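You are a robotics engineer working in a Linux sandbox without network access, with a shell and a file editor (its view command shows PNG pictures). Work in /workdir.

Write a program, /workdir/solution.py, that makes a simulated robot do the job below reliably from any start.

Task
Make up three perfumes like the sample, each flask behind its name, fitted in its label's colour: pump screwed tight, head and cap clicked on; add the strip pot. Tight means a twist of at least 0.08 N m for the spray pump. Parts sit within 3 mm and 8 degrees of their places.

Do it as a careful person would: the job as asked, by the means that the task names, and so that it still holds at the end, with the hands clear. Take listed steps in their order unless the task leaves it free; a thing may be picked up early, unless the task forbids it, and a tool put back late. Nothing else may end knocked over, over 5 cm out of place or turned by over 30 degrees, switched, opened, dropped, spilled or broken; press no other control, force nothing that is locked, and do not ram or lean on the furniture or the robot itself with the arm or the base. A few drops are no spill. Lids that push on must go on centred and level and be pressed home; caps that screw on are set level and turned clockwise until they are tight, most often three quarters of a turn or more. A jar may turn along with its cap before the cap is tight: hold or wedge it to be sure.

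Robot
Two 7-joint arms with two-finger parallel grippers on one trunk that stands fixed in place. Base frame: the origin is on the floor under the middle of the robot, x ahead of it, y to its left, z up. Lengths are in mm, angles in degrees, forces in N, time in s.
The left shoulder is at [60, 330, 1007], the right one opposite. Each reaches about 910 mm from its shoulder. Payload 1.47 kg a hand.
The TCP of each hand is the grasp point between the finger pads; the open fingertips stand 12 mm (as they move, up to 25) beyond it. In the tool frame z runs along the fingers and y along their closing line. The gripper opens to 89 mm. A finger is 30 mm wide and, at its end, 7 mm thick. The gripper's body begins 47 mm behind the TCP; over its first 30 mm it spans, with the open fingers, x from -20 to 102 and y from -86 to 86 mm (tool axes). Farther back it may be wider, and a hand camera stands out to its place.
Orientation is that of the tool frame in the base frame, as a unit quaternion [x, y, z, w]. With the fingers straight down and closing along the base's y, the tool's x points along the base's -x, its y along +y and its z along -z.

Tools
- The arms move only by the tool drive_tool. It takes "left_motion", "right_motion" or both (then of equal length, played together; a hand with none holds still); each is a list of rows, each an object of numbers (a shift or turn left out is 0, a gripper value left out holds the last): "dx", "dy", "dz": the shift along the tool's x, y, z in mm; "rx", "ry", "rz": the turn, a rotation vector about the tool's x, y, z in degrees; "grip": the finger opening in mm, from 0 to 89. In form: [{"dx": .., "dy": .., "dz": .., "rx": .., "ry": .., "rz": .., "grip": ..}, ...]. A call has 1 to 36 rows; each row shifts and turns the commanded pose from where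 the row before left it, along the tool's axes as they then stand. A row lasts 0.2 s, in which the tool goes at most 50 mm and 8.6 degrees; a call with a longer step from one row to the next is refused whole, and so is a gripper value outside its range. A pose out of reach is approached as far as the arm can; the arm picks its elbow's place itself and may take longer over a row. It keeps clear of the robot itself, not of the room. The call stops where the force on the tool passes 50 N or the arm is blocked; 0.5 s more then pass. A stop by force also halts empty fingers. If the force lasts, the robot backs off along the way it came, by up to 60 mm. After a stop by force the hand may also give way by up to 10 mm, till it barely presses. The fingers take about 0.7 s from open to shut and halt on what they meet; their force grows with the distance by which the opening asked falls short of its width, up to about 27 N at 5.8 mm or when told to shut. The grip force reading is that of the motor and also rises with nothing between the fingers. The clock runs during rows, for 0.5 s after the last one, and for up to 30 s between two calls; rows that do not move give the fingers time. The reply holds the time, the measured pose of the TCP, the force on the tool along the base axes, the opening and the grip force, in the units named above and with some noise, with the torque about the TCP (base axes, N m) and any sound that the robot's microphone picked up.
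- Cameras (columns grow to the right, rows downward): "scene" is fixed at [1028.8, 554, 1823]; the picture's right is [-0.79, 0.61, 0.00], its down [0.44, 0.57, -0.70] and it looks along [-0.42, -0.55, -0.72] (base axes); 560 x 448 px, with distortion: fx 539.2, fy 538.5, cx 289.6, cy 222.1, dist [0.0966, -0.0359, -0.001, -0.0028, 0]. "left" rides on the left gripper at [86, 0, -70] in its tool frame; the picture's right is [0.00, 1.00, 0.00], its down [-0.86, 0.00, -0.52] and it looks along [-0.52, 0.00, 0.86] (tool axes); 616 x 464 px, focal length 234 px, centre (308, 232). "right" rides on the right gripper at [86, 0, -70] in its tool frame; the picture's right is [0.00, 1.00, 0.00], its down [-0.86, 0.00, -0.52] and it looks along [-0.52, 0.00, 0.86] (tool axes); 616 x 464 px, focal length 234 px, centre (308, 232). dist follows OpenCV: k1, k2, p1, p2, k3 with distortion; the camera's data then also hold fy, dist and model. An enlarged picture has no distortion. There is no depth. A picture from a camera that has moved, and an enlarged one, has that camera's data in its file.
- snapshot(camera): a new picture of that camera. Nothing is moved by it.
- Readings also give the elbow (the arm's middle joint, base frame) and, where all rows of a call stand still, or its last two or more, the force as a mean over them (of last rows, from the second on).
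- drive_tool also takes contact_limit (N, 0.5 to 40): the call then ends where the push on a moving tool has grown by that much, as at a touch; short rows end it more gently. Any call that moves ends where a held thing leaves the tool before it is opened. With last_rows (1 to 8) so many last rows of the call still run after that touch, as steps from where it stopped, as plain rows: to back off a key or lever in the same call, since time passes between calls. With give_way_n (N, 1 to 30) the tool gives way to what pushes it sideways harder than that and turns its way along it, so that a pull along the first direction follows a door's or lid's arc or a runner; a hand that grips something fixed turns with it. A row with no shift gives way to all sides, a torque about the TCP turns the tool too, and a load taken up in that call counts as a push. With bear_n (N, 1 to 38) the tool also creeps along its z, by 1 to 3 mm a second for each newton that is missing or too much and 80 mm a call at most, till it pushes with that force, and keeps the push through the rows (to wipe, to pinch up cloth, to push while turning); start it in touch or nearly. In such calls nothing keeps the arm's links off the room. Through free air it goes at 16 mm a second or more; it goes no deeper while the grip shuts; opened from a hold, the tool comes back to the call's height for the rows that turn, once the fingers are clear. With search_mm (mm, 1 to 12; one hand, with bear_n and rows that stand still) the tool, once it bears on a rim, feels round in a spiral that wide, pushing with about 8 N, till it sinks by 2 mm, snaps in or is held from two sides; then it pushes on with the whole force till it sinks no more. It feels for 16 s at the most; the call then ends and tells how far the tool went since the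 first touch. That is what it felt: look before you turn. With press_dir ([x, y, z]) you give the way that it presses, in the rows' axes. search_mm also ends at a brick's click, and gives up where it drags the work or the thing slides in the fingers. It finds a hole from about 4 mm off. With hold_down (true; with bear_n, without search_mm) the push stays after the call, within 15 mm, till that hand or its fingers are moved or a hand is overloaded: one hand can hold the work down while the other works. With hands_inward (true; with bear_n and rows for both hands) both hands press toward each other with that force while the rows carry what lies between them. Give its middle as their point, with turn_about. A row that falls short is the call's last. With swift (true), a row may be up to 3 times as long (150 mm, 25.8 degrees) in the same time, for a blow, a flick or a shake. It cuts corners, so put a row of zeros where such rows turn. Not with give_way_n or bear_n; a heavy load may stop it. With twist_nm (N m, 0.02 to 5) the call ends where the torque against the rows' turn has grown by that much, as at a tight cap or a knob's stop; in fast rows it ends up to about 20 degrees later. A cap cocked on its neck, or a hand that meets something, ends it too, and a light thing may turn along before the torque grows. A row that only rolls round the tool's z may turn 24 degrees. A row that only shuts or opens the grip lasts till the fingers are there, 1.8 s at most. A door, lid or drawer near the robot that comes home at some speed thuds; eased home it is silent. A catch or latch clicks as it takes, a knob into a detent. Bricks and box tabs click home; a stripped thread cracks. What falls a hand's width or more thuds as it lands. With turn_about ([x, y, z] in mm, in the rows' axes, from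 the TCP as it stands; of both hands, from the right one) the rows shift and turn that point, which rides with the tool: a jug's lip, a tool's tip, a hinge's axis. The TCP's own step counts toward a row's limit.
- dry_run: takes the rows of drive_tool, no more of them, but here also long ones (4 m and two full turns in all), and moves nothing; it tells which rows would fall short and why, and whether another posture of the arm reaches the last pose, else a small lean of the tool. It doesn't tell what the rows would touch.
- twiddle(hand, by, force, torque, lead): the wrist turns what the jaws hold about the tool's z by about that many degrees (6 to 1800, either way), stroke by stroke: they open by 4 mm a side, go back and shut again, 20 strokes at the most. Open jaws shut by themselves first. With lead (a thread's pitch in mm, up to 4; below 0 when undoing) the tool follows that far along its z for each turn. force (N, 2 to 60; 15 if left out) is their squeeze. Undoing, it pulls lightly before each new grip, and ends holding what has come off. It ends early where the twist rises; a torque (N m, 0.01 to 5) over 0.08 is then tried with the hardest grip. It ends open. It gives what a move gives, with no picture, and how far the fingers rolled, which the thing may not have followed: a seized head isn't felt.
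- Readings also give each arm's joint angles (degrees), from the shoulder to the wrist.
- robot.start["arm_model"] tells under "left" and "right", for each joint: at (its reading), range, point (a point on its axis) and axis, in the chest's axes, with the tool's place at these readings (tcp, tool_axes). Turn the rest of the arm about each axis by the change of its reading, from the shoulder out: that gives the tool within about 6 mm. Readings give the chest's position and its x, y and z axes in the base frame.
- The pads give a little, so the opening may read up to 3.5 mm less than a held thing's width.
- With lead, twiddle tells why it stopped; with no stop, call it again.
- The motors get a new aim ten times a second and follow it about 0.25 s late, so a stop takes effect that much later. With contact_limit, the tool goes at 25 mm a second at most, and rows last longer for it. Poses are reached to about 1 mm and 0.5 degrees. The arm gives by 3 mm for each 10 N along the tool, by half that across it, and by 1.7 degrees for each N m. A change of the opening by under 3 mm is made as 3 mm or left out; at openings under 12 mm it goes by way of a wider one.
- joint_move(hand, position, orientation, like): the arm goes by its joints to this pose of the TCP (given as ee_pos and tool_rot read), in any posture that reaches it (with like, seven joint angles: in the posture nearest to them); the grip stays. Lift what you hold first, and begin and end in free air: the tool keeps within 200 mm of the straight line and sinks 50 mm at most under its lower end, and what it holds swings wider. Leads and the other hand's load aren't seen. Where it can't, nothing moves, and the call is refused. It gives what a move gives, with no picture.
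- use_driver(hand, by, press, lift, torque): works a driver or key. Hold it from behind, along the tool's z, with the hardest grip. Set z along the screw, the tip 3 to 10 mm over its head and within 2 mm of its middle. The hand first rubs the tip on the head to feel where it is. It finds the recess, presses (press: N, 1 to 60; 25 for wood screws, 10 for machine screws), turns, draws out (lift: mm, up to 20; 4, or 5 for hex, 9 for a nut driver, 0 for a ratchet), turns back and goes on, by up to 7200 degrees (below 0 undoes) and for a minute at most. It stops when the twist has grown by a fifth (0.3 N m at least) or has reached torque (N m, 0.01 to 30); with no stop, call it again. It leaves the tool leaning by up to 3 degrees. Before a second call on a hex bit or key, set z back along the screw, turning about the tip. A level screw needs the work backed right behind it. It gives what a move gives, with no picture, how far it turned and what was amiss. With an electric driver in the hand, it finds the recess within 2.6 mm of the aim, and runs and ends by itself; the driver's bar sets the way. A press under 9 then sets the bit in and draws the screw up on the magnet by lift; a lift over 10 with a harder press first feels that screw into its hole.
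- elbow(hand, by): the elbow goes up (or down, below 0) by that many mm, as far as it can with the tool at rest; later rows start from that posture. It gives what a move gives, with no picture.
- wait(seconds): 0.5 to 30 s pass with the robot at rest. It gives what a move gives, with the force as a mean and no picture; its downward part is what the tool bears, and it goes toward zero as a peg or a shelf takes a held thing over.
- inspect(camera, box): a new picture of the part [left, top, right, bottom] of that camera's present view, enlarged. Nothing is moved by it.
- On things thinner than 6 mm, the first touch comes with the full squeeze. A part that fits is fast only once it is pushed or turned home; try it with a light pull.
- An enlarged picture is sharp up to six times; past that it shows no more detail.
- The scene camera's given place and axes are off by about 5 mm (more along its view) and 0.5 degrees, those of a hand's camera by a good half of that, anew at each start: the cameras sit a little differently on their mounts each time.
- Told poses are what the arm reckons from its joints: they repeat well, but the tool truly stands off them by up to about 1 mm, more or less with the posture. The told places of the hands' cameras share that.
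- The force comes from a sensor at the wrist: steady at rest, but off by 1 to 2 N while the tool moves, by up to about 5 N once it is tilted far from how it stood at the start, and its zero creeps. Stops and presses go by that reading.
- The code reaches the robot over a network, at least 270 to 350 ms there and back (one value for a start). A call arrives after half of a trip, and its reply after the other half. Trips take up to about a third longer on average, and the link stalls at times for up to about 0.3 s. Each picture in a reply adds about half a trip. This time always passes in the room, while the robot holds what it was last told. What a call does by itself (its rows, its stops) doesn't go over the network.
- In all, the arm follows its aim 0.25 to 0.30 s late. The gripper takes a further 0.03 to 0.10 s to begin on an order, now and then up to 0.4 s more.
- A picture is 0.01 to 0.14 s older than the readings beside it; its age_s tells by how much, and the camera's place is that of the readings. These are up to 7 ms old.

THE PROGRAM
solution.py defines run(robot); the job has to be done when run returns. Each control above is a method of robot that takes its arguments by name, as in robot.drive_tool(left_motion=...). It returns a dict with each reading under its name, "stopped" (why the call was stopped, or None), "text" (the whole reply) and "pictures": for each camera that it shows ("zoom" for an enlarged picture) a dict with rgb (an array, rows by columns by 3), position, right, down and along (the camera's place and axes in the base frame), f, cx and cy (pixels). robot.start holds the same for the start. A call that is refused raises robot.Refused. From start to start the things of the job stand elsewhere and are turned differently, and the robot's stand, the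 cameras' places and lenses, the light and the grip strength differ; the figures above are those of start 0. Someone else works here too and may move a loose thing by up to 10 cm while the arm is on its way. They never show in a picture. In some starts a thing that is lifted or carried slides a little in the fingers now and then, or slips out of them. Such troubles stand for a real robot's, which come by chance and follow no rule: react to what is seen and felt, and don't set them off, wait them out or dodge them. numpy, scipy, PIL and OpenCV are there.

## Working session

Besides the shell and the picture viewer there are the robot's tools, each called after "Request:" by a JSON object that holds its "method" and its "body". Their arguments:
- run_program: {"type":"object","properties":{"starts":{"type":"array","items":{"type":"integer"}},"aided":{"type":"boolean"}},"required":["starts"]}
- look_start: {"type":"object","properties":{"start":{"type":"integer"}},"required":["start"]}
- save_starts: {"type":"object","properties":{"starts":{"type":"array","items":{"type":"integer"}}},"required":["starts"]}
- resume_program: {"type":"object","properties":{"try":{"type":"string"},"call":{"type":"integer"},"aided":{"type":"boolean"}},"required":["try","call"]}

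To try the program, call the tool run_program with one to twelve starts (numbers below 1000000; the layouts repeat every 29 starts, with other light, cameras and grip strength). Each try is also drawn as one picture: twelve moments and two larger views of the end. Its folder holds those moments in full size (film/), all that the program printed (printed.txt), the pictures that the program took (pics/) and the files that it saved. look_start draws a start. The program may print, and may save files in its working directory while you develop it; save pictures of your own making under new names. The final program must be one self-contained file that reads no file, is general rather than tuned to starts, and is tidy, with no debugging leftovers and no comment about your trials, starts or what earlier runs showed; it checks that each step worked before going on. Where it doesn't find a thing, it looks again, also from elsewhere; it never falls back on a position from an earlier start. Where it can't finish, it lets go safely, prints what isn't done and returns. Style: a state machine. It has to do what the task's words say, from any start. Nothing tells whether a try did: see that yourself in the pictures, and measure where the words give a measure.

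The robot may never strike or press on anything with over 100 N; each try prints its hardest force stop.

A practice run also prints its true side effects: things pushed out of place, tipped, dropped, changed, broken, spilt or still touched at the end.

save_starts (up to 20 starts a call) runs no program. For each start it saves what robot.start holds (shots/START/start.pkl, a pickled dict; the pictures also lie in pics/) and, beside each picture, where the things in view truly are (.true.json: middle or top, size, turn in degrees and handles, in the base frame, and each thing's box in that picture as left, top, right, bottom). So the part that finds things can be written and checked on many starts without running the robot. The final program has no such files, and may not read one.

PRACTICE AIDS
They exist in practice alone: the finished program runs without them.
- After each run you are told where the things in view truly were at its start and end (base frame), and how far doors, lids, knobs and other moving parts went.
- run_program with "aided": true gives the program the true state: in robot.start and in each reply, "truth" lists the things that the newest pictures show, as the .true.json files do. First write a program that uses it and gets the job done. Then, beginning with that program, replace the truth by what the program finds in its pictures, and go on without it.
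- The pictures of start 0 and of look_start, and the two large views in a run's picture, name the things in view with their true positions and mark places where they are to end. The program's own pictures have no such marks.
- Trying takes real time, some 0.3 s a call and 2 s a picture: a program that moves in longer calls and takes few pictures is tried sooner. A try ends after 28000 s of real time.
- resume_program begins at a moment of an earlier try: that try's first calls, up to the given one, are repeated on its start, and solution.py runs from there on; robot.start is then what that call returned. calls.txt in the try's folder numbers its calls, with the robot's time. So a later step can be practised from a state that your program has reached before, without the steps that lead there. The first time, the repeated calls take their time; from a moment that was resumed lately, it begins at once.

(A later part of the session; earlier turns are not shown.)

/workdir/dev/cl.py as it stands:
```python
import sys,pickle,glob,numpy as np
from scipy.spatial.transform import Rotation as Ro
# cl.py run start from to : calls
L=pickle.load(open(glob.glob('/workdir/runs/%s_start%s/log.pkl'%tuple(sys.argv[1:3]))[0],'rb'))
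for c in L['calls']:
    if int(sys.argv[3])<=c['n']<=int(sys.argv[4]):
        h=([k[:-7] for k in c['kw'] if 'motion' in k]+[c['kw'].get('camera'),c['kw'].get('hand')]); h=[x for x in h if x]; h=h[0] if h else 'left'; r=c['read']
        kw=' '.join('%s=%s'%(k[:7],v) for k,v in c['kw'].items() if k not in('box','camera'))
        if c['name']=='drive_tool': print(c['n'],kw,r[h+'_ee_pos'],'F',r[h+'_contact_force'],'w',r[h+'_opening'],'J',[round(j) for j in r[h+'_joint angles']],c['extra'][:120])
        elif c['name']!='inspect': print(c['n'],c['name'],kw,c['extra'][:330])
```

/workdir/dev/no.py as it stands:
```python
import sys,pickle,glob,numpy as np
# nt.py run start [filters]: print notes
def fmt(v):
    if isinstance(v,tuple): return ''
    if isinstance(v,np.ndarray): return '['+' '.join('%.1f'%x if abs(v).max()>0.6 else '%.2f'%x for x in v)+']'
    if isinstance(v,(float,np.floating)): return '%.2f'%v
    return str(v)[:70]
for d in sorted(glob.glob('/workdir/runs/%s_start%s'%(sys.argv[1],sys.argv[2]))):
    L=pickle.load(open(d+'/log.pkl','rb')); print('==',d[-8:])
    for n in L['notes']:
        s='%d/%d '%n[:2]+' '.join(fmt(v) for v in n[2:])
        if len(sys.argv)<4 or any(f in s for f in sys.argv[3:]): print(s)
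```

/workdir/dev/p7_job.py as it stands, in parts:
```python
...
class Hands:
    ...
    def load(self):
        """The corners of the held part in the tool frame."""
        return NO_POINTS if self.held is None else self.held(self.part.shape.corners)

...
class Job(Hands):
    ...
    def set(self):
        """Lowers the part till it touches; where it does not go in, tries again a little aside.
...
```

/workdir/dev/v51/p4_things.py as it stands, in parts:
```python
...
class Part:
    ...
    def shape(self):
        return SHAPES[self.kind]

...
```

Request:
{"method": "run_program", "body": {"starts": [283,284,285,286,287,288,294,296], "aided": true}}

```text
start 283: the program ran to its end; ended at 2262 s after 1348 calls; force stops 2, the hardest at 77 N; side effects: none; picture: runs/054_start283/film.png
truly, at the start (base frame, mm): iris flask middle [715.0, 140.0, 799.0], turned -75.0 degrees; cedar flask middle [767.0, 136.0, 799.0], turned 74.0 degrees; rose flask middle [633.0, 134.0, 799.0], turned 6.0 degrees; strip pot middle [734.0, -425.0, 775.0], turned 2.0 degrees; spray pump middle [784.0, -240.0, 805.0], turned -90.0 degrees; spray head middle [638.0, -305.0, 774.0], turned -90.0 degrees; flask cap middle [774.0, 232.0, 782.0], turned 116.0 degrees; spray pump middle [648.0, -240.0, 805.0], turned -90.0 degrees; spray head middle [688.0, -305.0, 774.0], turned -90.0 degrees; flask cap middle [698.0, 235.0, 782.0], turned 158.0 degrees; spray pump middle [716.0, -240.0, 805.0], turned -90.0 degrees; spray head middle [737.0, -285.0, 774.0], turned 41.0 degrees; flask cap middle [645.0, 218.0, 786.0], turned -90.0 degrees; perfume stand middle [693.0, -50.0, 779.0], turned -90.0 degrees
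truly, at the end (base frame, mm): iris flask middle [705.0, 41.0, 807.0], turned -90.0 degrees; cedar flask middle [705.0, -24.0, 807.0], turned 90.0 degrees; rose flask middle [705.0, -91.0, 807.0], turned 90.0 degrees; strip pot middle [731.0, -402.0, 776.0], turned -2.0 degrees; spray pump middle [705.0, 41.0, 819.0], turned -110.0 degrees; spray head middle [705.0, 41.0, 852.0], turned -118.0 degrees; flask cap middle [705.0, 41.0, 847.0], turned 97.0 degrees; spray pump middle [705.0, -24.0, 819.0], turned -48.0 degrees; flask cap middle [705.0, -24.0, 847.0], turned -126.0 degrees; spray pump middle [705.0, -91.0, 819.0], turned -11.0 degrees; flask cap middle [705.0, -91.0, 847.0], turned 174.0 degrees
truly, parts that move: palette lid turns from 0 (shut) to 115 (open) degrees: -0 at the start, -0 to -0 on the way, -0 at the end; right bench drawer slides from 0 (shut) to 280 (open) mm: 0 at the start, 0 to 0 on the way, 0 at the end; left bench drawer slides from 0 (shut) to 280 (open) mm: 0 at the start, 0 to 0 on the way, 0 at the end; face brush head turns from 0 (shut) to 360 (open) degrees: 0 at the start, 0 to 0 on the way, 0 at the end
ool; the commanded pose is now the measured one
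[781] look: the right hand was stopped: stopped in row 13 (right hand): the arm was blocked (hand on something outside); the commanded pose is now the measured one
[819] look: the right hand was stopped: stopped in row 13 (right hand): the arm was blocked (hand on something outside); the commanded pose is now the measured one
[863] look: the right hand was stopped: stopped in row 13 (right hand): the arm was blocked (hand on something outside); the commanded pose is now the measured one
[904] look: the right hand was stopped: stopped in row 13 (right hand): the arm was blocked; the commanded pose is now the measured one
[945] look: the right hand was stopped: stopped in row 13 (right hand): the arm was blocked (hand on something outside); the commanded pose is now the measured one
[986] look: the right hand was stopped: stopped in row 13 (right hand): the force on the tool passed its limit at 77 N (the readings are from after the stop); the commanded pose is now the measured one
[1025] look: the right hand was stopped: stopped in row 13 (right hand): the arm was blocked (hand on something outside); the commanded pose is now the measured one
[1065] look: the right hand was stopped: stopped in row 13 (right hand): the arm was blocked (hand on something outside); the commanded pose is now the measured one
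[1108] look: the right hand was stopped: stopped in row 13 (right hand): the arm was blocked; the commanded pose is now the measured one
[1146] look: the right hand was stopped: stopped in row 13 (right hand): the arm was blocked; the commanded pose is now the measured one
[1183] look: the right hand was stopped: stopped in row 13 (right hand): the arm was blocked; the commanded pose is now the measured one
[1225] look: the right hand was stopped: stopped in row 13 (right hand): the arm was blocked (hand on something outside); the commanded pose is now the measured one
[1228] scan: the right hand was stopped: stopped in row 2 (right hand): the arm was blocked; the commanded pose is now the measured one
[1270] look: the right hand was stopped: stopped in row 13 (right hand): the force on the tool passed its limit at 61 N (the readings are from after the stop); the commanded pose is now the measured one
[1308] look: the right hand was stopped: stopped in row 13 (right hand): the arm was blocked (hand on something outside); the commanded pose is now the measured one
not done: strip pot
calls 1348 t 2261.5 cpu 172

start 284: the program ran to its end; ended at 1126 s after 599 calls; force stops 0; side effects: none; picture: runs/054_start284/film.png
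truly, at the start (base frame, mm): iris flask middle [616.0, 90.0, 799.0], turned -75.0 degrees; cedar flask middle [672.0, 110.0, 799.0], turned -12.0 degrees; rose flask middle [552.0, 110.0, 799.0], turned -123.0 degrees; strip pot middle [652.0, -469.0, 775.0], turned 2.0 degrees; spray pump middle [702.0, -260.0, 778.0], turned 79.0 degrees; spray head middle [537.0, -355.0, 774.0], turned -90.0 degrees; flask cap middle [686.0, 168.0, 786.0], turned -90.0 degrees; spray pump middle [547.0, -290.0, 805.0], turned -90.0 degrees; spray head middle [587.0, -355.0, 774.0], turned -90.0 degrees; flask cap middle [626.0, 165.0, 782.0], turned 167.0 degrees; spray pump middle [615.0, -290.0, 805.0], turned -90.0 degrees; spray head middle [637.0, -355.0, 774.0], turned -90.0 degrees; flask cap middle [546.0, 168.0, 786.0], turned -90.0 degrees; perfume stand middle [592.0, -100.0, 779.0], turned -90.0 degrees; craft board middle [615.0, -100.0, 787.0], turned -90.0 degrees; sample spray middle [702.0, -68.0, 818.0], turned -90.0 degrees
truly, at the end (base frame, mm): iris flask middle [605.0, -8.0, 807.0], turned -90.0 degrees; cedar flask middle [604.0, -74.0, 807.0], turned 90.0 degrees; rose flask middle [605.0, -140.0, 807.0], turned -90.0 degrees; strip pot middle [605.0, -202.0, 817.0], turned -169.0 degrees; spray pump middle [605.0, -8.0, 819.0], turned 90.0 degrees; spray head middle [605.0, -8.0, 852.0], turned -147.0 degrees; flask cap middle [605.0, -8.0, 847.0], turned -150.0 degrees; spray pump middle [604.0, -74.0, 819.0], turned -171.0 degrees; flask cap middle [604.0, -74.0, 847.0], turned 72.0 degrees; spray pump middle [605.0, -140.0, 819.0], turned -176.0 degrees; flask cap middle [605.0, -140.0, 847.0], turned -63.0 degrees
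truly, parts that move: palette lid turns from 0 (shut) to 115 (open) degrees: -0 at the start, -0 to -0 on the way, -0 at the end; right bench drawer slides from 0 (shut) to 280 (open) mm: 0 at the start, 0 to 0 on the way, 0 at the end; left bench drawer slides from 0 (shut) to 280 (open) mm: 0 at the start, 0 to 0 on the way, 0 at the end
[441] carry: the right hand was stopped: stopped in row 7 (right hand): the held thing left the tool; the commanded pose is now the measured one
done: three perfumes and the strip pot are on the stand
calls 599 t 1125.4 cpu 82

start 285: the program ran to its end; ended at 1034 s after 571 calls; force stops 0; side effects: none; picture: runs/054_start285/film.png
truly, at the start (base frame, mm): iris flask middle [651.0, 186.0, 799.0], turned -115.0 degrees; cedar flask middle [736.0, 190.0, 799.0], turned -110.0 degrees; rose flask middle [596.0, 190.0, 799.0], turned -82.0 degrees; strip pot middle [566.0, -315.0, 809.0], turned 176.0 degrees; spray pump middle [733.0, -190.0, 805.0], turned -90.0 degrees; spray head middle [587.0, -255.0, 774.0], turned -90.0 degrees; flask cap middle [723.0, 284.0, 782.0], turned -174.0 degrees; spray pump middle [597.0, -190.0, 805.0], turned -90.0 degrees; spray head middle [637.0, -255.0, 774.0], turned -90.0 degrees; flask cap middle [666.0, 268.0, 786.0], turned -90.0 degrees; spray pump middle [665.0, -190.0, 805.0], turned -90.0 degrees; spray head middle [691.0, -242.0, 774.0], turned 141.0 degrees; flask cap middle [612.0, 280.0, 782.0], turned -6.0 degrees; wiping sponge middle [850.0, -590.0, 775.0]
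truly, at the end (base frame, mm): iris flask middle [654.0, 92.0, 807.0], turned -90.0 degrees; cedar flask middle [655.0, 26.0, 807.0], turned -89.0 degrees; rose flask middle [655.0, -40.0, 807.0], turned -90.0 degrees; strip pot middle [654.0, -101.0, 817.0], turned -49.0 degrees; spray pump middle [654.0, 92.0, 819.0], turned -106.0 degrees; spray head middle [654.0, 92.0, 852.0], turned -13.0 degrees; flask cap middle [654.0, 92.0, 847.0], turned 87.0 degrees; spray pump middle [655.0, 26.0, 819.0], turned -50.0 degrees; flask cap middle [655.0, 26.0, 847.0], turned -150.0 degrees; spray pump middle [655.0, -40.0, 819.0], turned 14.0 degrees; flask cap middle [655.0, -40.0, 847.0], turned -139.0 degrees
truly, parts that move: palette lid turns from 0 (shut) to 115 (open) degrees: -0 at the start, -0 to -0 on the way, -0 at the end; right bench drawer slides from 0 (shut) to 280 (open) mm: 0 at the start, 0 to 0 on the way, 0 at the end; left bench drawer slides from 0 (shut) to 280 (open) mm: 0 at the start, 0 to 0 on the way, 0 at the end
done: three perfumes and the strip pot are on the stand
calls 571 t 1033.8 cpu 59

start 286: the program ran to its end; ended at 1038 s after 563 calls; force stops 0; side effects: none; picture: runs/054_start286/film.png
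truly, at the start (base frame, mm): iris flask middle [672.0, 208.0, 799.0], turned 17.0 degrees; cedar flask middle [736.0, 190.0, 799.0], turned -110.0 degrees; rose flask middle [596.0, 190.0, 799.0], turned -82.0 degrees; strip pot middle [715.0, -64.0, 809.0], turned 84.0 degrees; spray pump middle [733.0, -190.0, 805.0], turned -90.0 degrees; spray head middle [587.0, -255.0, 774.0], turned -90.0 degrees; flask cap middle [736.0, 268.0, 786.0], turned -90.0 degrees; spray pump middle [597.0, -190.0, 805.0], turned -90.0 degrees; spray head middle [637.0, -255.0, 774.0], turned -90.0 degrees; flask cap middle [666.0, 268.0, 786.0], turned -90.0 degrees; spray pump middle [665.0, -190.0, 805.0], turned -90.0 degrees; spray head middle [687.0, -255.0, 774.0], turned -90.0 degrees; flask cap middle [596.0, 268.0, 786.0], turned -90.0 degrees; perfume stand middle [643.0, 0.0, 779.0], turned -90.0 degrees; craft board middle [665.0, 0.0, 787.0], turned -90.0 degrees; sample spray middle [753.0, 32.0, 818.0], turned -90.0 degrees
truly, at the end (base frame, mm): iris flask middle [656.0, 92.0, 807.0], turned 90.0 degrees; cedar flask middle [656.0, 25.0, 807.0], turned -90.0 degrees; rose flask middle [656.0, -40.0, 807.0], turned -90.0 degrees; strip pot middle [655.0, -103.0, 817.0], turned 130.0 degrees; spray pump middle [656.0, 92.0, 819.0], turned -78.0 degrees; spray head middle [656.0, 92.0, 852.0], turned -144.0 degrees; flask cap middle [656.0, 92.0, 847.0], turned -180.0 degrees; spray pump middle [656.0, 25.0, 819.0], turned -96.0 degrees; flask cap middle [656.0, 25.0, 847.0], turned -102.0 degrees; spray pump middle [656.0, -40.0, 819.0], turned 139.0 degrees; flask cap middle [656.0, -40.0, 847.0], turned -94.0 degrees
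truly, parts that move: palette lid turns from 0 (shut) to 115 (open) degrees: -0 at the start, -0 to -0 on the way, -0 at the end; right bench drawer slides from 0 (shut) to 280 (open) mm: 0 at the start, 0 to 0 on the way, 0 at the end; left bench drawer slides from 0 (shut) to 280 (open) mm: 0 at the start, 0 to 0 on the way, 0 at the end
done: three perfumes and the strip pot are on the stand
calls 563 t 1037.8 cpu 60

start 287: the program ran to its end; ended at 1026 s after 567 calls; force stops 0; side effects: none; picture: runs/054_start287/film.png
truly, at the start (base frame, mm): iris flask middle [616.0, 140.0, 799.0], turned -75.0 degrees; cedar flask middle [686.0, 140.0, 799.0], turned -110.0 degrees; rose flask middle [546.0, 140.0, 799.0], turned -82.0 degrees; strip pot middle [674.0, -340.0, 809.0], turned -85.0 degrees; spray pump middle [683.0, -240.0, 805.0], turned -90.0 degrees; spray head middle [537.0, -305.0, 774.0], turned -90.0 degrees; flask cap middle [686.0, 218.0, 786.0], turned -90.0 degrees; spray pump middle [529.0, -218.0, 779.0], turned 35.0 degrees; spray head middle [587.0, -305.0, 774.0], turned -90.0 degrees; flask cap middle [616.0, 218.0, 786.0], turned -90.0 degrees; spray pump middle [615.0, -240.0, 805.0], turned -90.0 degrees; spray head middle [637.0, -305.0, 774.0], turned -90.0 degrees; flask cap middle [536.0, 221.0, 782.0], turned -107.0 degrees; perfume stand middle [592.0, -50.0, 779.0], turned -90.0 degrees; nail polish cap middle [760.0, 361.0, 799.0], turned -88.0 degrees; craft board middle [615.0, -50.0, 787.0], turned -90.0 degrees
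truly, at the end (base frame, mm): iris flask middle [605.0, 42.0, 807.0], turned -90.0 degrees; cedar flask middle [604.0, -24.0, 807.0], turned -90.0 degrees; rose flask middle [605.0, -90.0, 807.0], turned -90.0 degrees; strip pot middle [604.0, -153.0, 817.0], turned -72.0 degrees; spray pump middle [605.0, 42.0, 819.0], turned -61.0 degrees; flask cap middle [605.0, 42.0, 847.0], turned -105.0 degrees; flask cap middle [604.0, -24.0, 847.0], turned -135.0 degrees; spray pump middle [605.0, -90.0, 819.0], turned -176.0 degrees; flask cap middle [605.0, -90.0, 847.0], turned -75.0 degrees
truly, parts that move: palette lid turns from 0 (shut) to 115 (open) degrees: -0 at the start, -0 to -0 on the way, -0 at the end; left bench drawer slides from 0 (shut) to 280 (open) mm: 0 at the start, 0 to 0 on the way, 0 at the end; right bench drawer slides from 0 (shut) to 280 (open) mm: 0 at the start, 0 to 0 on the way, 0 at the end
done: three perfumes and the strip pot are on the stand
calls 567 t 1025.9 cpu 70

start 288: the program ran to its end; ended at 1040 s after 564 calls; force stops 0; side effects: none; picture: runs/054_start288/film.png
truly, at the start (base frame, mm): iris flask middle [616.0, 140.0, 799.0], turned -75.0 degrees; cedar flask middle [697.0, 126.0, 799.0], turned -40.0 degrees; rose flask middle [565.0, 121.0, 799.0], turned 69.0 degrees; strip pot middle [797.0, -178.0, 776.0], turned -84.0 degrees; spray pump middle [683.0, -240.0, 805.0], turned -90.0 degrees; spray head middle [559.0, -294.0, 774.0], turned 70.0 degrees; flask cap middle [686.0, 218.0, 786.0], turned -90.0 degrees; spray pump middle [547.0, -240.0, 805.0], turned -90.0 degrees; spray head middle [601.0, -312.0, 774.0], turned 162.0 degrees; flask cap middle [616.0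, 218.0, 786.0], turned -90.0 degrees; spray pump middle [615.0, -240.0, 805.0], turned -90.0 degrees; spray head middle [637.0, -305.0, 774.0], turned -90.0 degrees; flask cap middle [553.0, 205.0, 782.0], turned -70.0 degrees; perfume stand middle [592.0, -50.0, 779.0], turned -90.0 degrees; craft board middle [615.0, -50.0, 787.0], turned -90.0 degrees; sample spray middle [702.0, -18.0, 818.0], turned -90.0 degrees
truly, at the end (base frame, mm): iris flask middle [605.0, 41.0, 807.0], turned -90.0 degrees; cedar flask middle [606.0, -23.0, 807.0], turned -90.0 degrees; rose flask middle [606.0, -90.0, 807.0], turned 90.0 degrees; strip pot middle [604.0, -151.0, 817.0], turned -59.0 degrees; spray pump middle [605.0, 41.0, 819.0], turned -26.0 degrees; flask cap middle [605.0, 41.0, 847.0], turned -105.0 degrees; spray pump middle [606.0, -23.0, 819.0], turned -47.0 degrees; flask cap middle [606.0, -23.0, 847.0], turned -31.0 degrees; spray pump middle [606.0, -90.0, 819.0], turned -179.0 degrees; flask cap middle [606.0, -90.0, 847.0], turned -138.0 degrees
truly, parts that move: palette lid turns from 0 (shut) to 115 (open) degrees: -0 at the start, -0 to -0 on the way, -0 at the end; right bench drawer slides from 0 (shut) to 280 (open) mm: 0 at the start, 0 to 0 on the way, 0 at the end; left bench drawer slides from 0 (shut) to 280 (open) mm: 0 at the start, 0 to 0 on the way, 0 at the end; face brush head turns from 0 (shut) to 360 (open) degrees: 0 at the start, 0 to 0 on the way, 0 at the end
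done: three perfumes and the strip pot are on the stand
calls 564 t 1039.5 cpu 68

start 294: the program ran to its end; ended at 1095 s after 597 calls; force stops 0; side effects: none; picture: runs/054_start294/film.png
truly, at the start (base frame, mm): iris flask middle [616.0, 140.0, 799.0], turned -75.0 degrees; cedar flask middle [670.0, 139.0, 799.0], turned 11.0 degrees; rose flask middle [563.0, 155.0, 799.0], turned 173.0 degrees; strip pot middle [708.0, -367.0, 809.0], turned 46.0 degrees; spray pump middle [683.0, -240.0, 805.0], turned -90.0 degrees; spray head middle [540.0, -317.0, 774.0], turned -15.0 degrees; flask cap middle [686.0, 218.0, 786.0], turned -90.0 degrees; spray pump middle [547.0, -240.0, 805.0], turned -90.0 degrees; spray head middle [587.0, -305.0, 774.0], turned -90.0 degrees; flask cap middle [630.0, 223.0, 782.0], turned 46.0 degrees; spray pump middle [629.0, -271.0, 779.0], turned 133.0 degrees; spray head middle [637.0, -305.0, 774.0], turned -90.0 degrees; flask cap middle [546.0, 218.0, 786.0], turned -90.0 degrees; perfume stand middle [592.0, -50.0, 779.0], turned -90.0 degrees
truly, at the end (base frame, mm): iris flask middle [605.0, 41.0, 807.0], turned -90.0 degrees; cedar flask middle [605.0, -24.0, 807.0], turned -90.0 degrees; rose flask middle [605.0, -90.0, 807.0], turned 90.0 degrees; strip pot middle [605.0, -152.0, 817.0], turned 139.0 degrees; spray pump middle [605.0, 41.0, 819.0], turned -109.0 degrees; spray head middle [605.0, 41.0, 852.0], turned -40.0 degrees; flask cap middle [605.0, 41.0, 847.0], turned -120.0 degrees; spray pump middle [605.0, -24.0, 819.0], turned -15.0 degrees; flask cap middle [605.0, -24.0, 847.0], turned -77.0 degrees; flask cap middle [605.0, -90.0, 847.0], turned -93.0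 degrees
truly, parts that move: palette lid turns from 0 (shut) to 115 (open) degrees: -0 at the start, -0 to -0 on the way, -0 at the end; right bench drawer slides from 0 (shut) to 280 (open) mm: 0 at the start, 0 to 0 on the way, 0 at the end; left bench drawer slides from 0 (shut) to 280 (open) mm: 0 at the start, 0 to 0 on the way, 0 at the end
done: three perfumes and the strip pot are on the stand
calls 597 t 1094.9 cpu 83

start 296: the program ran to its end; ended at 1050 s after 580 calls; force stops 0; side effects: none; picture: runs/054_start296/film.png
truly, at the start (base frame, mm): iris flask middle [615.0, 140.0, 799.0], turned -75.0 degrees; cedar flask middle [685.0, 140.0, 799.0], turned -110.0 degrees; rose flask middle [545.0, 140.0, 799.0], turned -82.0 degrees; strip pot middle [516.0, -346.0, 809.0], turned 78.0 degrees; spray pump middle [684.0, -240.0, 805.0], turned -90.0 degrees; spray head middle [538.0, -305.0, 774.0], turned -90.0 degrees; flask cap middle [685.0, 218.0, 786.0], turned -90.0 degrees; spray pump middle [535.0, -266.0, 779.0], turned 84.0 degrees; spray head middle [588.0, -305.0, 774.0], turned -90.0 degrees; flask cap middle [615.0, 218.0, 786.0], turned -90.0 degrees; spray pump middle [631.0, -265.0, 779.0], turned 140.0 degrees; spray head middle [638.0, -305.0, 774.0], turned -90.0 degrees; flask cap middle [545.0, 218.0, 786.0], turned -90.0 degrees; perfume stand middle [593.0, -50.0, 779.0], turned -90.0 degrees; craft board middle [615.0, -50.0, 787.0], turned -90.0 degrees; sample spray middle [702.0, -18.0, 818.0], turned -90.0 degrees
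truly, at the end (base frame, mm): iris flask middle [605.0, 42.0, 807.0], turned -90.0 degrees; cedar flask middle [605.0, -24.0, 807.0], turned -91.0 degrees; rose flask middle [605.0, -90.0, 807.0], turned -90.0 degrees; strip pot middle [605.0, -153.0, 817.0], turned 138.0 degrees; spray pump middle [605.0, 42.0, 819.0], turned -108.0 degrees; spray head middle [605.0, 42.0, 852.0], turned 160.0 degrees; flask cap middle [605.0, 42.0, 847.0], turned -91.0 degrees; flask cap middle [605.0, -24.0, 847.0], turned -91.0 degrees; flask cap middle [605.0, -90.0, 847.0], turned -93.0 degrees
truly, parts that move: palette lid turns from 0 (shut) to 115 (open) degrees: -0 at the start, -0 to -0 on the way, -0 at the end; right bench drawer slides from 0 (shut) to 280 (open) mm: 0 at the start, 0 to 0 on the way, 0 at the end; left bench drawer slides from 0 (shut) to 280 (open) mm: 0 at the start, 0 to 0 on the way, 0 at the end
done: three perfumes and the strip pot are on the stand
calls 580 t 1049.7 cpu 75
```

```bash
cd /workdir/dev; head -c 900 ../runs/054_start283/printed.txt; echo; python3 no.py 054 283 pot TROUBLE | head -24 | cut -c1-170; python3 cl.py 054 283 772 786 | cut -c1-230; ls ../runs/054_start283/film
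```

```text
[425] pick: the black head is not where it was seen
[549] carry: the left hand was stopped: stopped in row 6 (left hand): the held thing left the tool; the commanded pose is now the measured one
[741] carry: the right hand was stopped: stopped in row 5 (right hand): the held thing left the tool; the commanded pose is now the measured one
[781] look: the right hand was stopped: stopped in row 13 (right hand): the arm was blocked (hand on something outside); the commanded pose is now the measured one
[819] look: the right hand was stopped: stopped in row 13 (right hand): the arm was blocked (hand on something outside); the commanded pose is now the measured one
[863] look: the right hand was stopped: stopped in row 13 (right hand): the arm was blocked (hand on something outside); the commanded pose is now the measured one
[904] look: the right hand was stopped: stopped in row 13 (right han
== start283
5/0 spot 1 0.84 [689.2 -42.0 790.0] 0.00
425/45 TROUBLE PICK the black head is not where it was seen
549/68 TROUBLE CARRY the left hand was stopped: stopped in row 6 (left hand): the held thin
732/101 look strip pot 0.87 [0.48 0.16 0.04] 
735/101 plan strip pot 0 r10.4 10/94>9/82 w30 REST
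736/102 there strip pot 0.84 [-0.23 0.16 0.02] 1.00 
738/103 there strip pot 0.74 [-0.23 0.29 -0.02] 0.99 
739/103 grip strip pot 29.60 30.00
741/103 TROUBLE CARRY the right hand was stopped: stopped in row 5 (right hand): the held th
770/111 offers [('strip pot', np.float64(0.69), [732.0, -388.0, 775.0], np.float64(-0
770/111 scan [('strip pot', ([732.0, -388.0, 775.0], np.False_))]
776/112 look strip pot 0.78 [-1.3 -0.1 0.0] 
781/113 TROUBLE LOOK the right hand was stopped: stopped in row 13 (right hand): the arm wa
809/121 offers [('strip pot', np.float64(0.66), [730.0, -386.0, 775.0], np.float64(-0
809/121 scan [('strip pot', ([730.0, -386.0, 775.0], np.False_))]
814/122 look strip pot 0.77 [0.5 -2.1 0.0] 
819/123 TROUBLE LOOK the right hand was stopped: stopped in row 13 (right hand): the arm wa
852/131 offers [('strip pot', np.float64(0.6), [952.0, -105.0, 775.0], np.float64(-0.
852/131 scan [('strip pot', ([731.0, -387.0, 775.0], np.False_))]
858/132 look strip pot 0.77 [-0.30 -0.18 0.01] 
863/133 TROUBLE LOOK the right hand was stopped: stopped in row 13 (right hand): the arm wa
894/141 offers [('strip pot', np.float64(0.66), [731.0, -388.0, 775.0], np.float64(-0
894/141 scan [('strip pot', ([731.0, -388.0, 775.0], np.False_))]
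772 left_mo=16 [337.9, 470.4, 1078.6] F [0.3, 0.6, -0.2] w 88.4 J [-32, -33, 4, 128, 2, 84, -29] 
773 left_mo=1 [340.6, 470.6, 1079.2] F [0.4, 0.3, -0.4] w 88.4 J [-32, -32, 4, 128, 2, 84, -29] 
774 dry_run right_m=3 every row is in reach
775 right_m=15 [674.6, -382.6, 904.5] F [-0.2, 0.2, 0.3] w 87.6 J [-30, 22, 27, 109, -17, 32, 11] 
777 dry_run right_m=3 every row is in reach
778 right_m=8 [637.9, -299.5, 858.8] F [-0.3, -0.1, -0.1] w 87.6 J [-30, 33, 39, 98, -24, 57, -37] 
780 dry_run right_m=3 every row is in reach
781 right_m=13 [650.8, -568.9, 907.7] F [0.5, -0.4, -0.1] w 87.6 J [-72, 49, 53, 86, 6, 57, -91] the right wrist leant on something, up to 61 N | stops so far: 1 | stopped in row 13 (right hand): the arm was blocked (
782 right_m=1 [650.7, -568.8, 907.8] F [0.9, -0.1, 0.1] w 87.6 J [-72, 49, 53, 86, 6, 57, -91] stops so far: 1
783 dry_run right_m=3 every row is in reach
784 right_m=11 [656.1, -204.5, 964.3] F [0.7, -0.2, 0.2] w 87.6 J [-14, 11, 28, 117, -28, 25, 34] stops so far: 1
786 dry_run right_m=1 every row is in reach
00_0s.png
01_47s.png
02_129s.png
03_217s.png
04_344s.png
05_525s.png
06_802s.png
07_990s.png
08_1223s.png
09_1515s.png
10_1868s.png
11_2262s.png
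```

View /workdir/runs/054_start283/film.png

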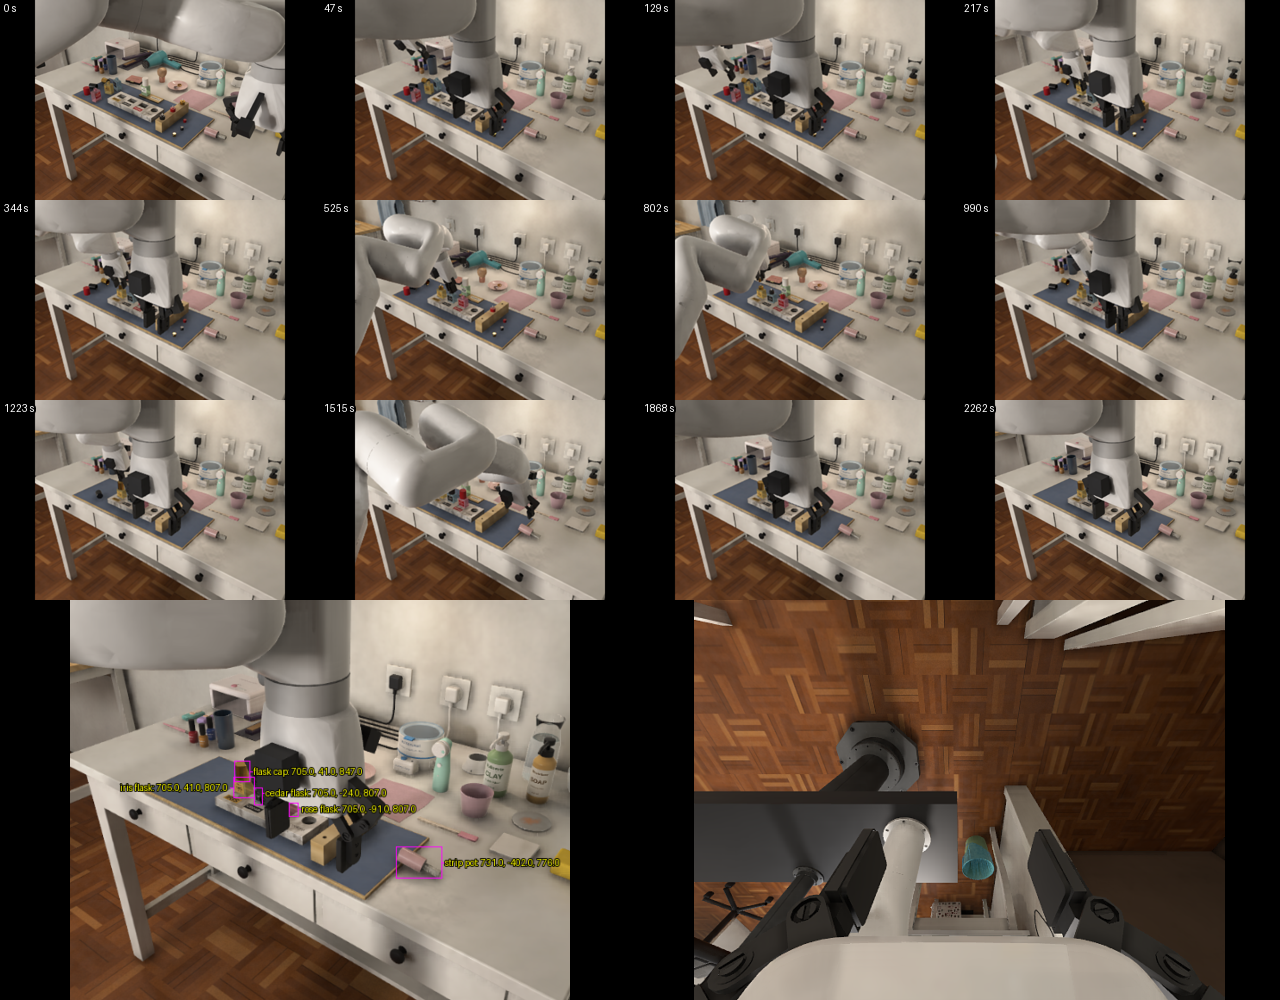

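```bash
cd /workdir/dev; sed -n 1,112p p6_plan.py; sed -n 258,280p p6_plan.py; grep -n "def note_clutter" -B22 -A26 p5_site.py
```

```text
# ---------------------------------------------------------------- planning

FINGER_PLAY = 4.0
NO_POINTS = np.zeros((0, 3))


@dataclass
class Grasps:
    """Ways to hold a part with the same tool axes (in the part's frame): TCP places and their costs."""
    R: np.ndarray
    width: float
    places: np.ndarray
    costs: np.ndarray


@lru_cache(maxsize=None)
def grasps_of(kind, least_share=0.5):
    """All the ways to hold a kind of part with at least that share of its body between the pads."""
    shape, ways = SHAPES[kind], []
    half = shape.half
    for turn, width in [(0, 2 * half[1])] + [(90, 2 * half[0])] * (not shape.round):
        tip = fingertip(width)
        middles = np.array([(x, 0, tip - depth) for x in range(-24, 25, 3) for depth in range(-15, 28, 2)])
        for lean in range(-170, 181, 10):
            R = rot(Z * turn) @ tool_axes(0, lean)
            line = middles[:, None] + np.linspace(-half[2], half[2], 21)[:, None] * R[2]
            on_pad = (abs(line[..., 0]) < 13.5) & (line[..., 2] < tip - 1.5) & (line[..., 2] > tip - 36)
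            share = on_pad.mean(1) * half[2] / min(half[2], 11.0)
            offset = np.hypot(middles[:, 0], middles[:, 2] - (tip - 8))
            good = (share > least_share) & (abs(middles[:, 0]) < 27 - 20 * least_share)
            good &= middles[:, 2] + (shape.corners @ R)[:, 2].min() > -27
            costs = np.interp(share, (0, 0.5, 1), (25, 2.5, 0)) + 0.04 * abs(middles[:, 0]) + 0.03 * offset + turn / 360
            if good.any():
                ways.append(Grasps(R, width, -middles[good] @ R.T, costs[good]))
    if kind != "pot":
        # A lying one can also be pinched by its ends; a pump above its tube and stem.
        width, middle, short = {"pump": (17.3, 1.65, 4.4), "flask": (63, 5.5, -5)}.get(kind, (2 * half[2], 0, -5))
        across = np.arange(-15.0, 16, 3)
        places = np.c_[0 * across - fingertip(width) - short, across, 0 * across + middle]
        for side, turn in itertools.product((1, -1), rot(np.outer(range(0, 1 if shape.round else 180, 15), Z))):
            R = turn @ np.array([side * Y, side * Z, X]).T
            ways.append(Grasps(R, width, places @ turn.T, 4 + (across / 9) ** 4))
    return ways


def tube_grasps():
    """Ways to hold a pump by its tube."""
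    heights, depths = np.array(list(itertools.product((-26, -33, -40, -46), (2, 5)))).T
    turns = [tool_axes(0, lean) for lean in range(-170, 181, 10) if abs(lean) > 45]
    return [Grasps(R, 3.0, np.outer(heights, Z) - np.outer(fingertip(3.0) - depths, R[:, 2]), 19.0 - depths)
            for R in turns]


class Room:
    """Height maps of all that a hand has to keep clear of, leaving out one part."""

    def __init__(self, site, without=None):
        self.site = site
        self.heights = site.ground.copy()
        for part in site.parts:
            if part is not without and part.pose is not None:
                for corners in part.bodies:
                    site.build(self.heights, corners)
        self.tight = cv2.dilate(self.heights, cv2.getStructuringElement(cv2.MORPH_ELLIPSE, (5, 5))) + 1.4
        self.wide = cv2.dilate(self.heights, cv2.getStructuringElement(cv2.MORPH_ELLIPSE, (17, 17))) + 4.0
        self.wary = np.maximum(self.wide, site.clutter)

    def depth(self, heights, places, points):
        """For each place of the TCP, how deep the points about it lie under a map."""
        points = points[points[:, 2] + places[:, 2].min() < TABLE_Z + 130]
        spots = places.astype(np.float32)[:, None] + points
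        return (self.site.height(heights, spots) - spots[..., 2]).max(1, initial=-100)

    def risk(self, places, R, opening):
        """For each place of the TCP, a cost of the hand's nearness to things; inf where it hits one."""
        fingers, rest = (points @ R.T.astype(np.float32) for points in hand_points(round(opening)))
        risk = np.where(self.depth(self.tight, places, fingers) > 0, np.inf, 0.0)
        free = np.isfinite(risk)
        if free.any():
            places = places[free]
            risk[free] = (np.where(self.depth(self.tight, places, rest) > 0, np.inf, 0.0)
                          + np.where(self.depth(self.wide, places, rest) > 0, 12.0, 0.0)
                          + np.clip(self.depth(self.wide, places, fingers), 0, 7) * 0.3
                          + np.clip(self.depth(self.wary, places, rest) + 12, 0, 70) * 0.08)
        return risk

    def level(self, poses, opening, load=NO_POINTS):
        """The lowest height of the TCP at which hand and load pass over everything in these poses."""
        points = np.vstack([*hand_points(round(opening)), load])
        return max(pose.p[2] + self.depth(self.wary, pose.p[None], points @ pose.R.T)[0] for pose in poses) + 10


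@dataclass
class Plan:
    """How an arm takes a part from one pose to another; the poses are the part's."""
    cost: float
    arm: Arm
    grasp: Pose
    width: float
    start: Pose
    goal: Pose
    final: bool

    @property
    def opening(self):
        return self.width + 2 * FINGER_PLAY


def equivalents(part, pose):
    """The poses that look the same as this one."""
    if not part.shape.round:


def plan_look(room, arm, point, sight):
    """TCP poses that show the point from about the direction of sight; best first."""
    inward = unit((arm.shoulder - point) * (1, 1, 0))
    options = []
    for yaw, lean in itertools.product(range(-90, 91, 30), range(0, 51, 10)):
        R = tool_axes(heading(-inward) + yaw, lean)
        for give, distance in itertools.product((0, 0.2, 0.4, 0.7), (225, 290, 350)):
            direction = unit(sight + give * inward)
            right, down, along = -direction @ R @ CAMERA.R
            if abs(right) < 0.7 * along and -0.75 * along < down < 0.1 * along:
                pose = Pose(point + distance * direction - R @ CAMERA.p, R)
                cost = arm.strain(pose.p, R) + 8 * give + 3 * (1 - along) + arm.aim.turn_to(pose) / 90
                ray = point + np.arange(6, 100, 3.0)[:, None] * direction
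                cost += 5 * np.any(room.site.height(room.tight, ray) > ray[:, 2]) + distance / 20
                if room.level([pose], arm.opening) < pose.p[2] + 6:
                    options.append((cost, pose))
    return best_first(options)

1-
2-# ---------------------------------------------------------------- the work place
3-
4-class Site:
5-    """What stands where: the board with its rack, the stand, and the parts."""
6-
7-    def __init__(self, stand, board):
8-        self.stand, self.board, self.parts = stand, board, []
9-        self.corner = np.round(board.p[:2]) - (450, 750)
10-        self.tops = [frame(corners_of([(*(-vec(*size) / 2), 0), (*(vec(*size) / 2), 0)])[::2] + centre)
11-                     for frame, centre, size in ((board, 0, BOARD_SIZE), (board, PLINTH, PLINTH_SIZE),
12-                                                 (stand, 0, STAND_SIZE), (board, RACK, RACK_SIZE))]
13-        self.ground = np.full((900, 1500), TABLE_Z, np.float32)
14-        for top in self.tops:
15-            self.build(self.ground, top)
16-        self.clutter = np.full_like(self.ground, TABLE_Z)
17-
18:    def note_clutter(self, views):
19-        """Takes all beside and behind the board for tall, unless the views show bare table there."""
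20-        points = plan_points(Pose(vec(*self.corner, TABLE_Z)), *(np.arange(0, n, 3.0) for n in self.ground.shape))
21-        white = [view.lookup(view.paints["white"] & view.free, view.project(points)) for view in views]
22-        local = self.board.inverse()(points)
23-        beside = (local[..., 0] > BOARD_SIZE[0] / 2 + 8) | (abs(local[..., 1]) > BOARD_SIZE[1] / 2 + 8)
24-        unknown = beside & (np.max(white, 0) < 0.6) & (local[..., 0] > -BOARD_SIZE[0] / 2)
25-        unknown = cv2.morphologyEx(unknown.astype(np.uint8), cv2.MORPH_OPEN, np.ones((3, 3)))
26-        unknown = cv2.dilate(unknown, np.ones((7, 7))).repeat(3, 0).repeat(3, 1)
27-        self.clutter = np.float32(TABLE_Z) + np.float32(110) * unknown
28-
29-    def build(self, heights, corners):
30-        """Raises a height map to the top of a convex body."""
31-        cells = corners[:, :2] - self.corner
32-        low = np.clip(np.floor(cells.min(0)).astype(int) - 1, 0, np.array(heights.shape) - 2)
33-        high = np.maximum(np.ceil(cells.max(0)).astype(int) + 2, low + 1)
34-        window = heights[low[0]:high[0], low[1]:high[1]]
35-        body = np.zeros_like(window)
36-        fill_hull(body, (cells - low)[:, ::-1], corners[:, 2].max())
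37-        np.maximum(window, body, out=window)
38-
39-    def height(self, heights, points):
40-        """A height map's values under the points."""
41-        i = np.clip((points[..., 0] - (self.corner[0] - 0.5)).astype(np.int32), 0, heights.shape[0] - 1)
42-        j = np.clip((points[..., 1] - (self.corner[1] - 0.5)).astype(np.int32), 0, heights.shape[1] - 1)
43-        return heights[i, j]
44-
```

```bash
cd /workdir/dev; cat > t64.py <<'E'
import pickle,glob,numpy as np
from scipy.spatial.transform import Rotation
np.set_printoptions(precision=0,suppress=True,linewidth=200)
L=pickle.load(open('/workdir/runs/054_start283/log.pkl','rb'))
for c in L['calls']:
    if c['name']=='drive_tool' and ('blocked' in c['extra'] or 'passed its' in c['extra']):
        r=c['read']; p=np.array(r['right_ee_pos']); R=Rotation.from_quat(r['right_tool_rot']).as_matrix()
        print(c['n'],p,'flange',p-247*R[:,2],'cam',p+R@[86,0,-70],'elbow',r['right_elbow'],c['extra'][:70])
# envelope of all flange places in earlier runs without a stop
P=[];E=[];T=[]
for f in sorted(glob.glob('/workdir/runs/0[2345]*/log.pkl')):
    try: L=pickle.load(open(f,'rb'))
    except Exception: continue
    if not L.get('site'): continue
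    b=L['site']['board'][1]
    for c in L['calls']:
        if c['name']!='drive_tool': continue
        r=c['read']
        if ('leant' in c['extra'] or 'blocked' in c['extra']) and '054_start283' not in f: print(f[-22:],c['n'],c['state'],c['extra'][:110])
        for h in('left','right'):
            if h+'_motion' in c['kw']:
                p=np.array(r[h+'_ee_pos']); R=Rotation.from_quat(r[h+'_tool_rot']).as_matrix()
                P.append(np.r_[p-247*R[:,2],p-247*R[:,2]-b]); T.append((f[-22:-8],c['n'],c['state']))
P=np.array(P)
for col,name in((1,'abs y'),(4,'rel y'),(3,'rel x')):
    print(name,np.percentile(P[:,col],[0,0.05,0.3,1,5,95,99,99.7,99.95,100]))
seen=set()
for i in list(np.argsort(P[:,4])[:60])+list(np.argsort(-P[:,4])[:25]):
    if T[i][0] not in seen: seen.add(T[i][0]); print(T[i],P[i])
E
python3 t64.py; python3 - <<'E'
import cv2,numpy as np
a=cv2.imread('/workdir/runs/054_start283/pics/000_scene.png'); b=cv2.imread('/workdir/runs/054_start283/pics/000_right.png')
a=cv2.resize(a,None,fx=1.5,fy=1.5); b=cv2.resize(b,(int(b.shape[1]*a.shape[0]/b.shape[0]),a.shape[0]))
cv2.imwrite('/workdir/v/m.png',np.hstack([a,b]))
E
```

```text
781 [ 651. -569.  908.] flange [ 556. -706. 1090.] cam [ 660. -556. 1017.] elbow [174.0, -547.0, 1176.0] the right wrist leant on something, up to 61 N | stops so far: 1 | sto
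819 [ 657. -578.  909.] flange [ 561. -716. 1090.] cam [ 666. -565. 1019.] elbow [173.0, -562.0, 1156.1] the right wrist leant on something, up to 62 N | stops so far: 2 | sto
863 [ 649. -569.  912.] flange [ 552. -707. 1092.] cam [ 657. -556. 1022.] elbow [153.0, -578.0, 1142.9] the right wrist leant on something, up to 28 N | stops so far: 3 | sto
904 [ 658. -578.  912.] flange [ 561. -716. 1092.] cam [ 666. -565. 1021.] elbow [223.9, -484.0, 1202.0] the right wrist leant on something, up to 27 N | stops so far: 4 | sto
945 [ 658. -578.  911.] flange [ 563. -716. 1092.] cam [ 666. -564. 1020.] elbow [220.0, -490.9, 1200.1] the right wrist leant on something, up to 76 N | stops so far: 5 | sto
986 [ 657. -578.  912.] flange [ 563. -716. 1094.] cam [ 666. -564. 1022.] elbow [184.9, -543.0, 1172.9] the right wrist leant on something, up to 50 N | stops so far: 6, the 
1025 [ 657. -578.  910.] flange [ 561. -717. 1091.] cam [ 665. -565. 1020.] elbow [170.0, -565.0, 1152.9] the right wrist leant on something, up to 26 N | stops so far: 7, the 
1065 [ 650. -568.  912.] flange [ 555. -706. 1093.] cam [ 658. -555. 1021.] elbow [161.0, -565.0, 1159.0] the right wrist leant on something, up to 27 N | stops so far: 8, the 
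1108 [ 657. -578.  910.] flange [ 561. -716. 1092.] cam [ 666. -565. 1020.] elbow [224.9, -482.0, 1203.0] the right wrist leant on something, up to 179 N | stops so far: 9, the
1146 [ 655. -566.  912.] flange [ 560. -704. 1093.] cam [ 663. -553. 1022.] elbow [212.9, -488.1, 1208.0] the right wrist leant on something, up to 25 N | stops so far: 10, the
1183 [ 657. -578.  910.] flange [ 562. -716. 1091.] cam [ 665. -565. 1019.] elbow [187.0, -539.0, 1176.0] the right wrist leant on something, up to 17 N | stops so far: 11, the
1225 [ 657. -575.  910.] flange [ 563. -714. 1091.] cam [ 666. -562. 1020.] elbow [164.1, -577.9, 1134.2] the right wrist leant on something, up to 26 N | stops so far: 12, the
1228 [ 654. -575.  911.] flange [ 562. -715. 1092.] cam [ 664. -563. 1021.] elbow [162.8, -578.0, 1136.1] the right wrist leant on something, up to 36 N | stops so far: 13, the
1270 [ 660. -577.  909.] flange [ 566. -715. 1091.] cam [ 669. -564. 1019.] elbow [228.1, -481.9, 1199.9] the right wrist leant on something, up to 25 N | stops so far: 14, the
1308 [ 658. -579.  910.] flange [ 564. -716. 1093.] cam [ 667. -565. 1020.] elbow [214.0, -499.3, 1196.8] the right wrist leant on something, up to 74 N | stops so far: 15, the
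s/033_start225/log.pkl 442 push red head stops so far: 1 | stopped in row 1 (right hand): the arm was blocked; the commanded pose is now the measured o
s/043_start206/log.pkl 579 pick gold pump the right forearm leant on something, up to 28 N
s/043_start206/log.pkl 581 pick gold pump the right forearm leant on something, up to 32 N | hardest press of base, trunk or arm so far: 32 N
s/043_start206/log.pkl 582 recover gold pump the right forearm leant on something, up to 32 N | hardest press of base, trunk or arm so far: 32 N
s/043_start206/log.pkl 583 recover gold pump the right forearm leant on something, up to 24 N | hardest press of base, trunk or arm so far: 32 N
abs y [-727. -646. -543. -472. -394.  304.  471.  473.  562.  730.]
rel y [-727. -554. -520. -470. -320.  332.  522.  576.  623.  769.]
rel x [-473. -390. -376. -359. -309.   23.   68.   92.  112.  143.]
('uns/022_start8', 357, 'look gold head') [ 367. -727. 1005. -297. -727.  237.]
('s/054_start283', 1025, 'look strip pot') [ 561. -717. 1091. -154. -667.  323.]
('ns/035_start39', 874, 'pick strip pot') [ 661. -577.  951.   46. -576.  183.]
('s/046_start262', 263, 'look black pump') [ 548. -555. 1152. -117. -554.  384.]
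('s/043_start204', 338, 'look black pump') [ 341. -554.  977. -323. -554.  209.]
('s/036_start254', 843, 'look strip pot') [ 618. -598. 1159.  -97. -547.  391.]
('s/044_start268', 395, 'look gold pump') [ 307. -593. 1010. -358. -543.  242.]
('s/044_start267', 528, 'look gold pump') [ 279. -590. 1009. -336. -538.  241.]
('s/043_start205', 741, 'look black pump') [ 366. -637. 1010. -349. -537.  242.]
('s/043_start209', 308, 'look black pump') [ 252. -586. 1009. -363. -536.  241.]
('s/044_start205', 548, 'look black pump') [ 351. -636. 1010. -364. -535.  242.]
('s/044_start209', 320, 'look gold pump') [ 280. -585. 1008. -335. -534.  240.]
('s/054_start284', 583, 'pick strip pot') [ 657. -635.  981.   42. -534.  213.]
('s/036_start255', 523, 'plan strip pot') [ 658. -636. 1096.   43. -534.  328.]
('s/034_start242', 529, 'plan strip pot') [ 601. -534. 1098.  -14. -534.  330.]
('ns/035_start42', 1415, 'look black cap') [ 582.  618. 1068.  -82.  769.  300.]
('s/044_start203', 261, 'look pink glass flask') [ 451.  617. 1067. -214.  768.  299.]
('s/036_start250', 680, 'look gold head') [ 560.  665. 1060.  -55.  766.  292.]
('ns/035_start40', 635, 'look gold head') [ 588.  694. 1054. -128.  745.  286.]
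('s/043_start206', 526, 'look gold pump') [ 567.  730. 1063.  -97.  730.  295.]
('s/034_start245', 581, 'look red cap') [ 619.  577. 1088.  -46.  727.  320.]
('s/042_start268', 665, 'look black cap') [ 583.  630. 1036.  -82.  685.  268.]
('s/033_start225', 837, 'look gold cap') [ 615.  610. 1077. -101.  660.  309.]
('uns/021_start7', 565, 'look black cap') [ 591.  577. 1022.  -74.  627.  254.]
('s/020_start116', 102, 'plan pink glass flask') [ 338.  475. 1323. -327.  626.  555.]
('ns/021_start13', 677, 'push gold cap') [ 341.  473. 1326. -324.  625.  558.]
('s/043_start203', 590, 'push gold cap') [ 341.  474. 1325. -324.  624.  557.]
('s/039_start245', 666, 'look blue glass flask') [ 339.  474. 1325. -327.  624.  557.]
('ns/022_start17', 521, 'look gold cap') [ 414.  573. 1060. -251.  623.  292.]
('uns/022_start0', 109, 'scan blue glass flask') [ 341.  473. 1325. -323.  623.  557.]
```

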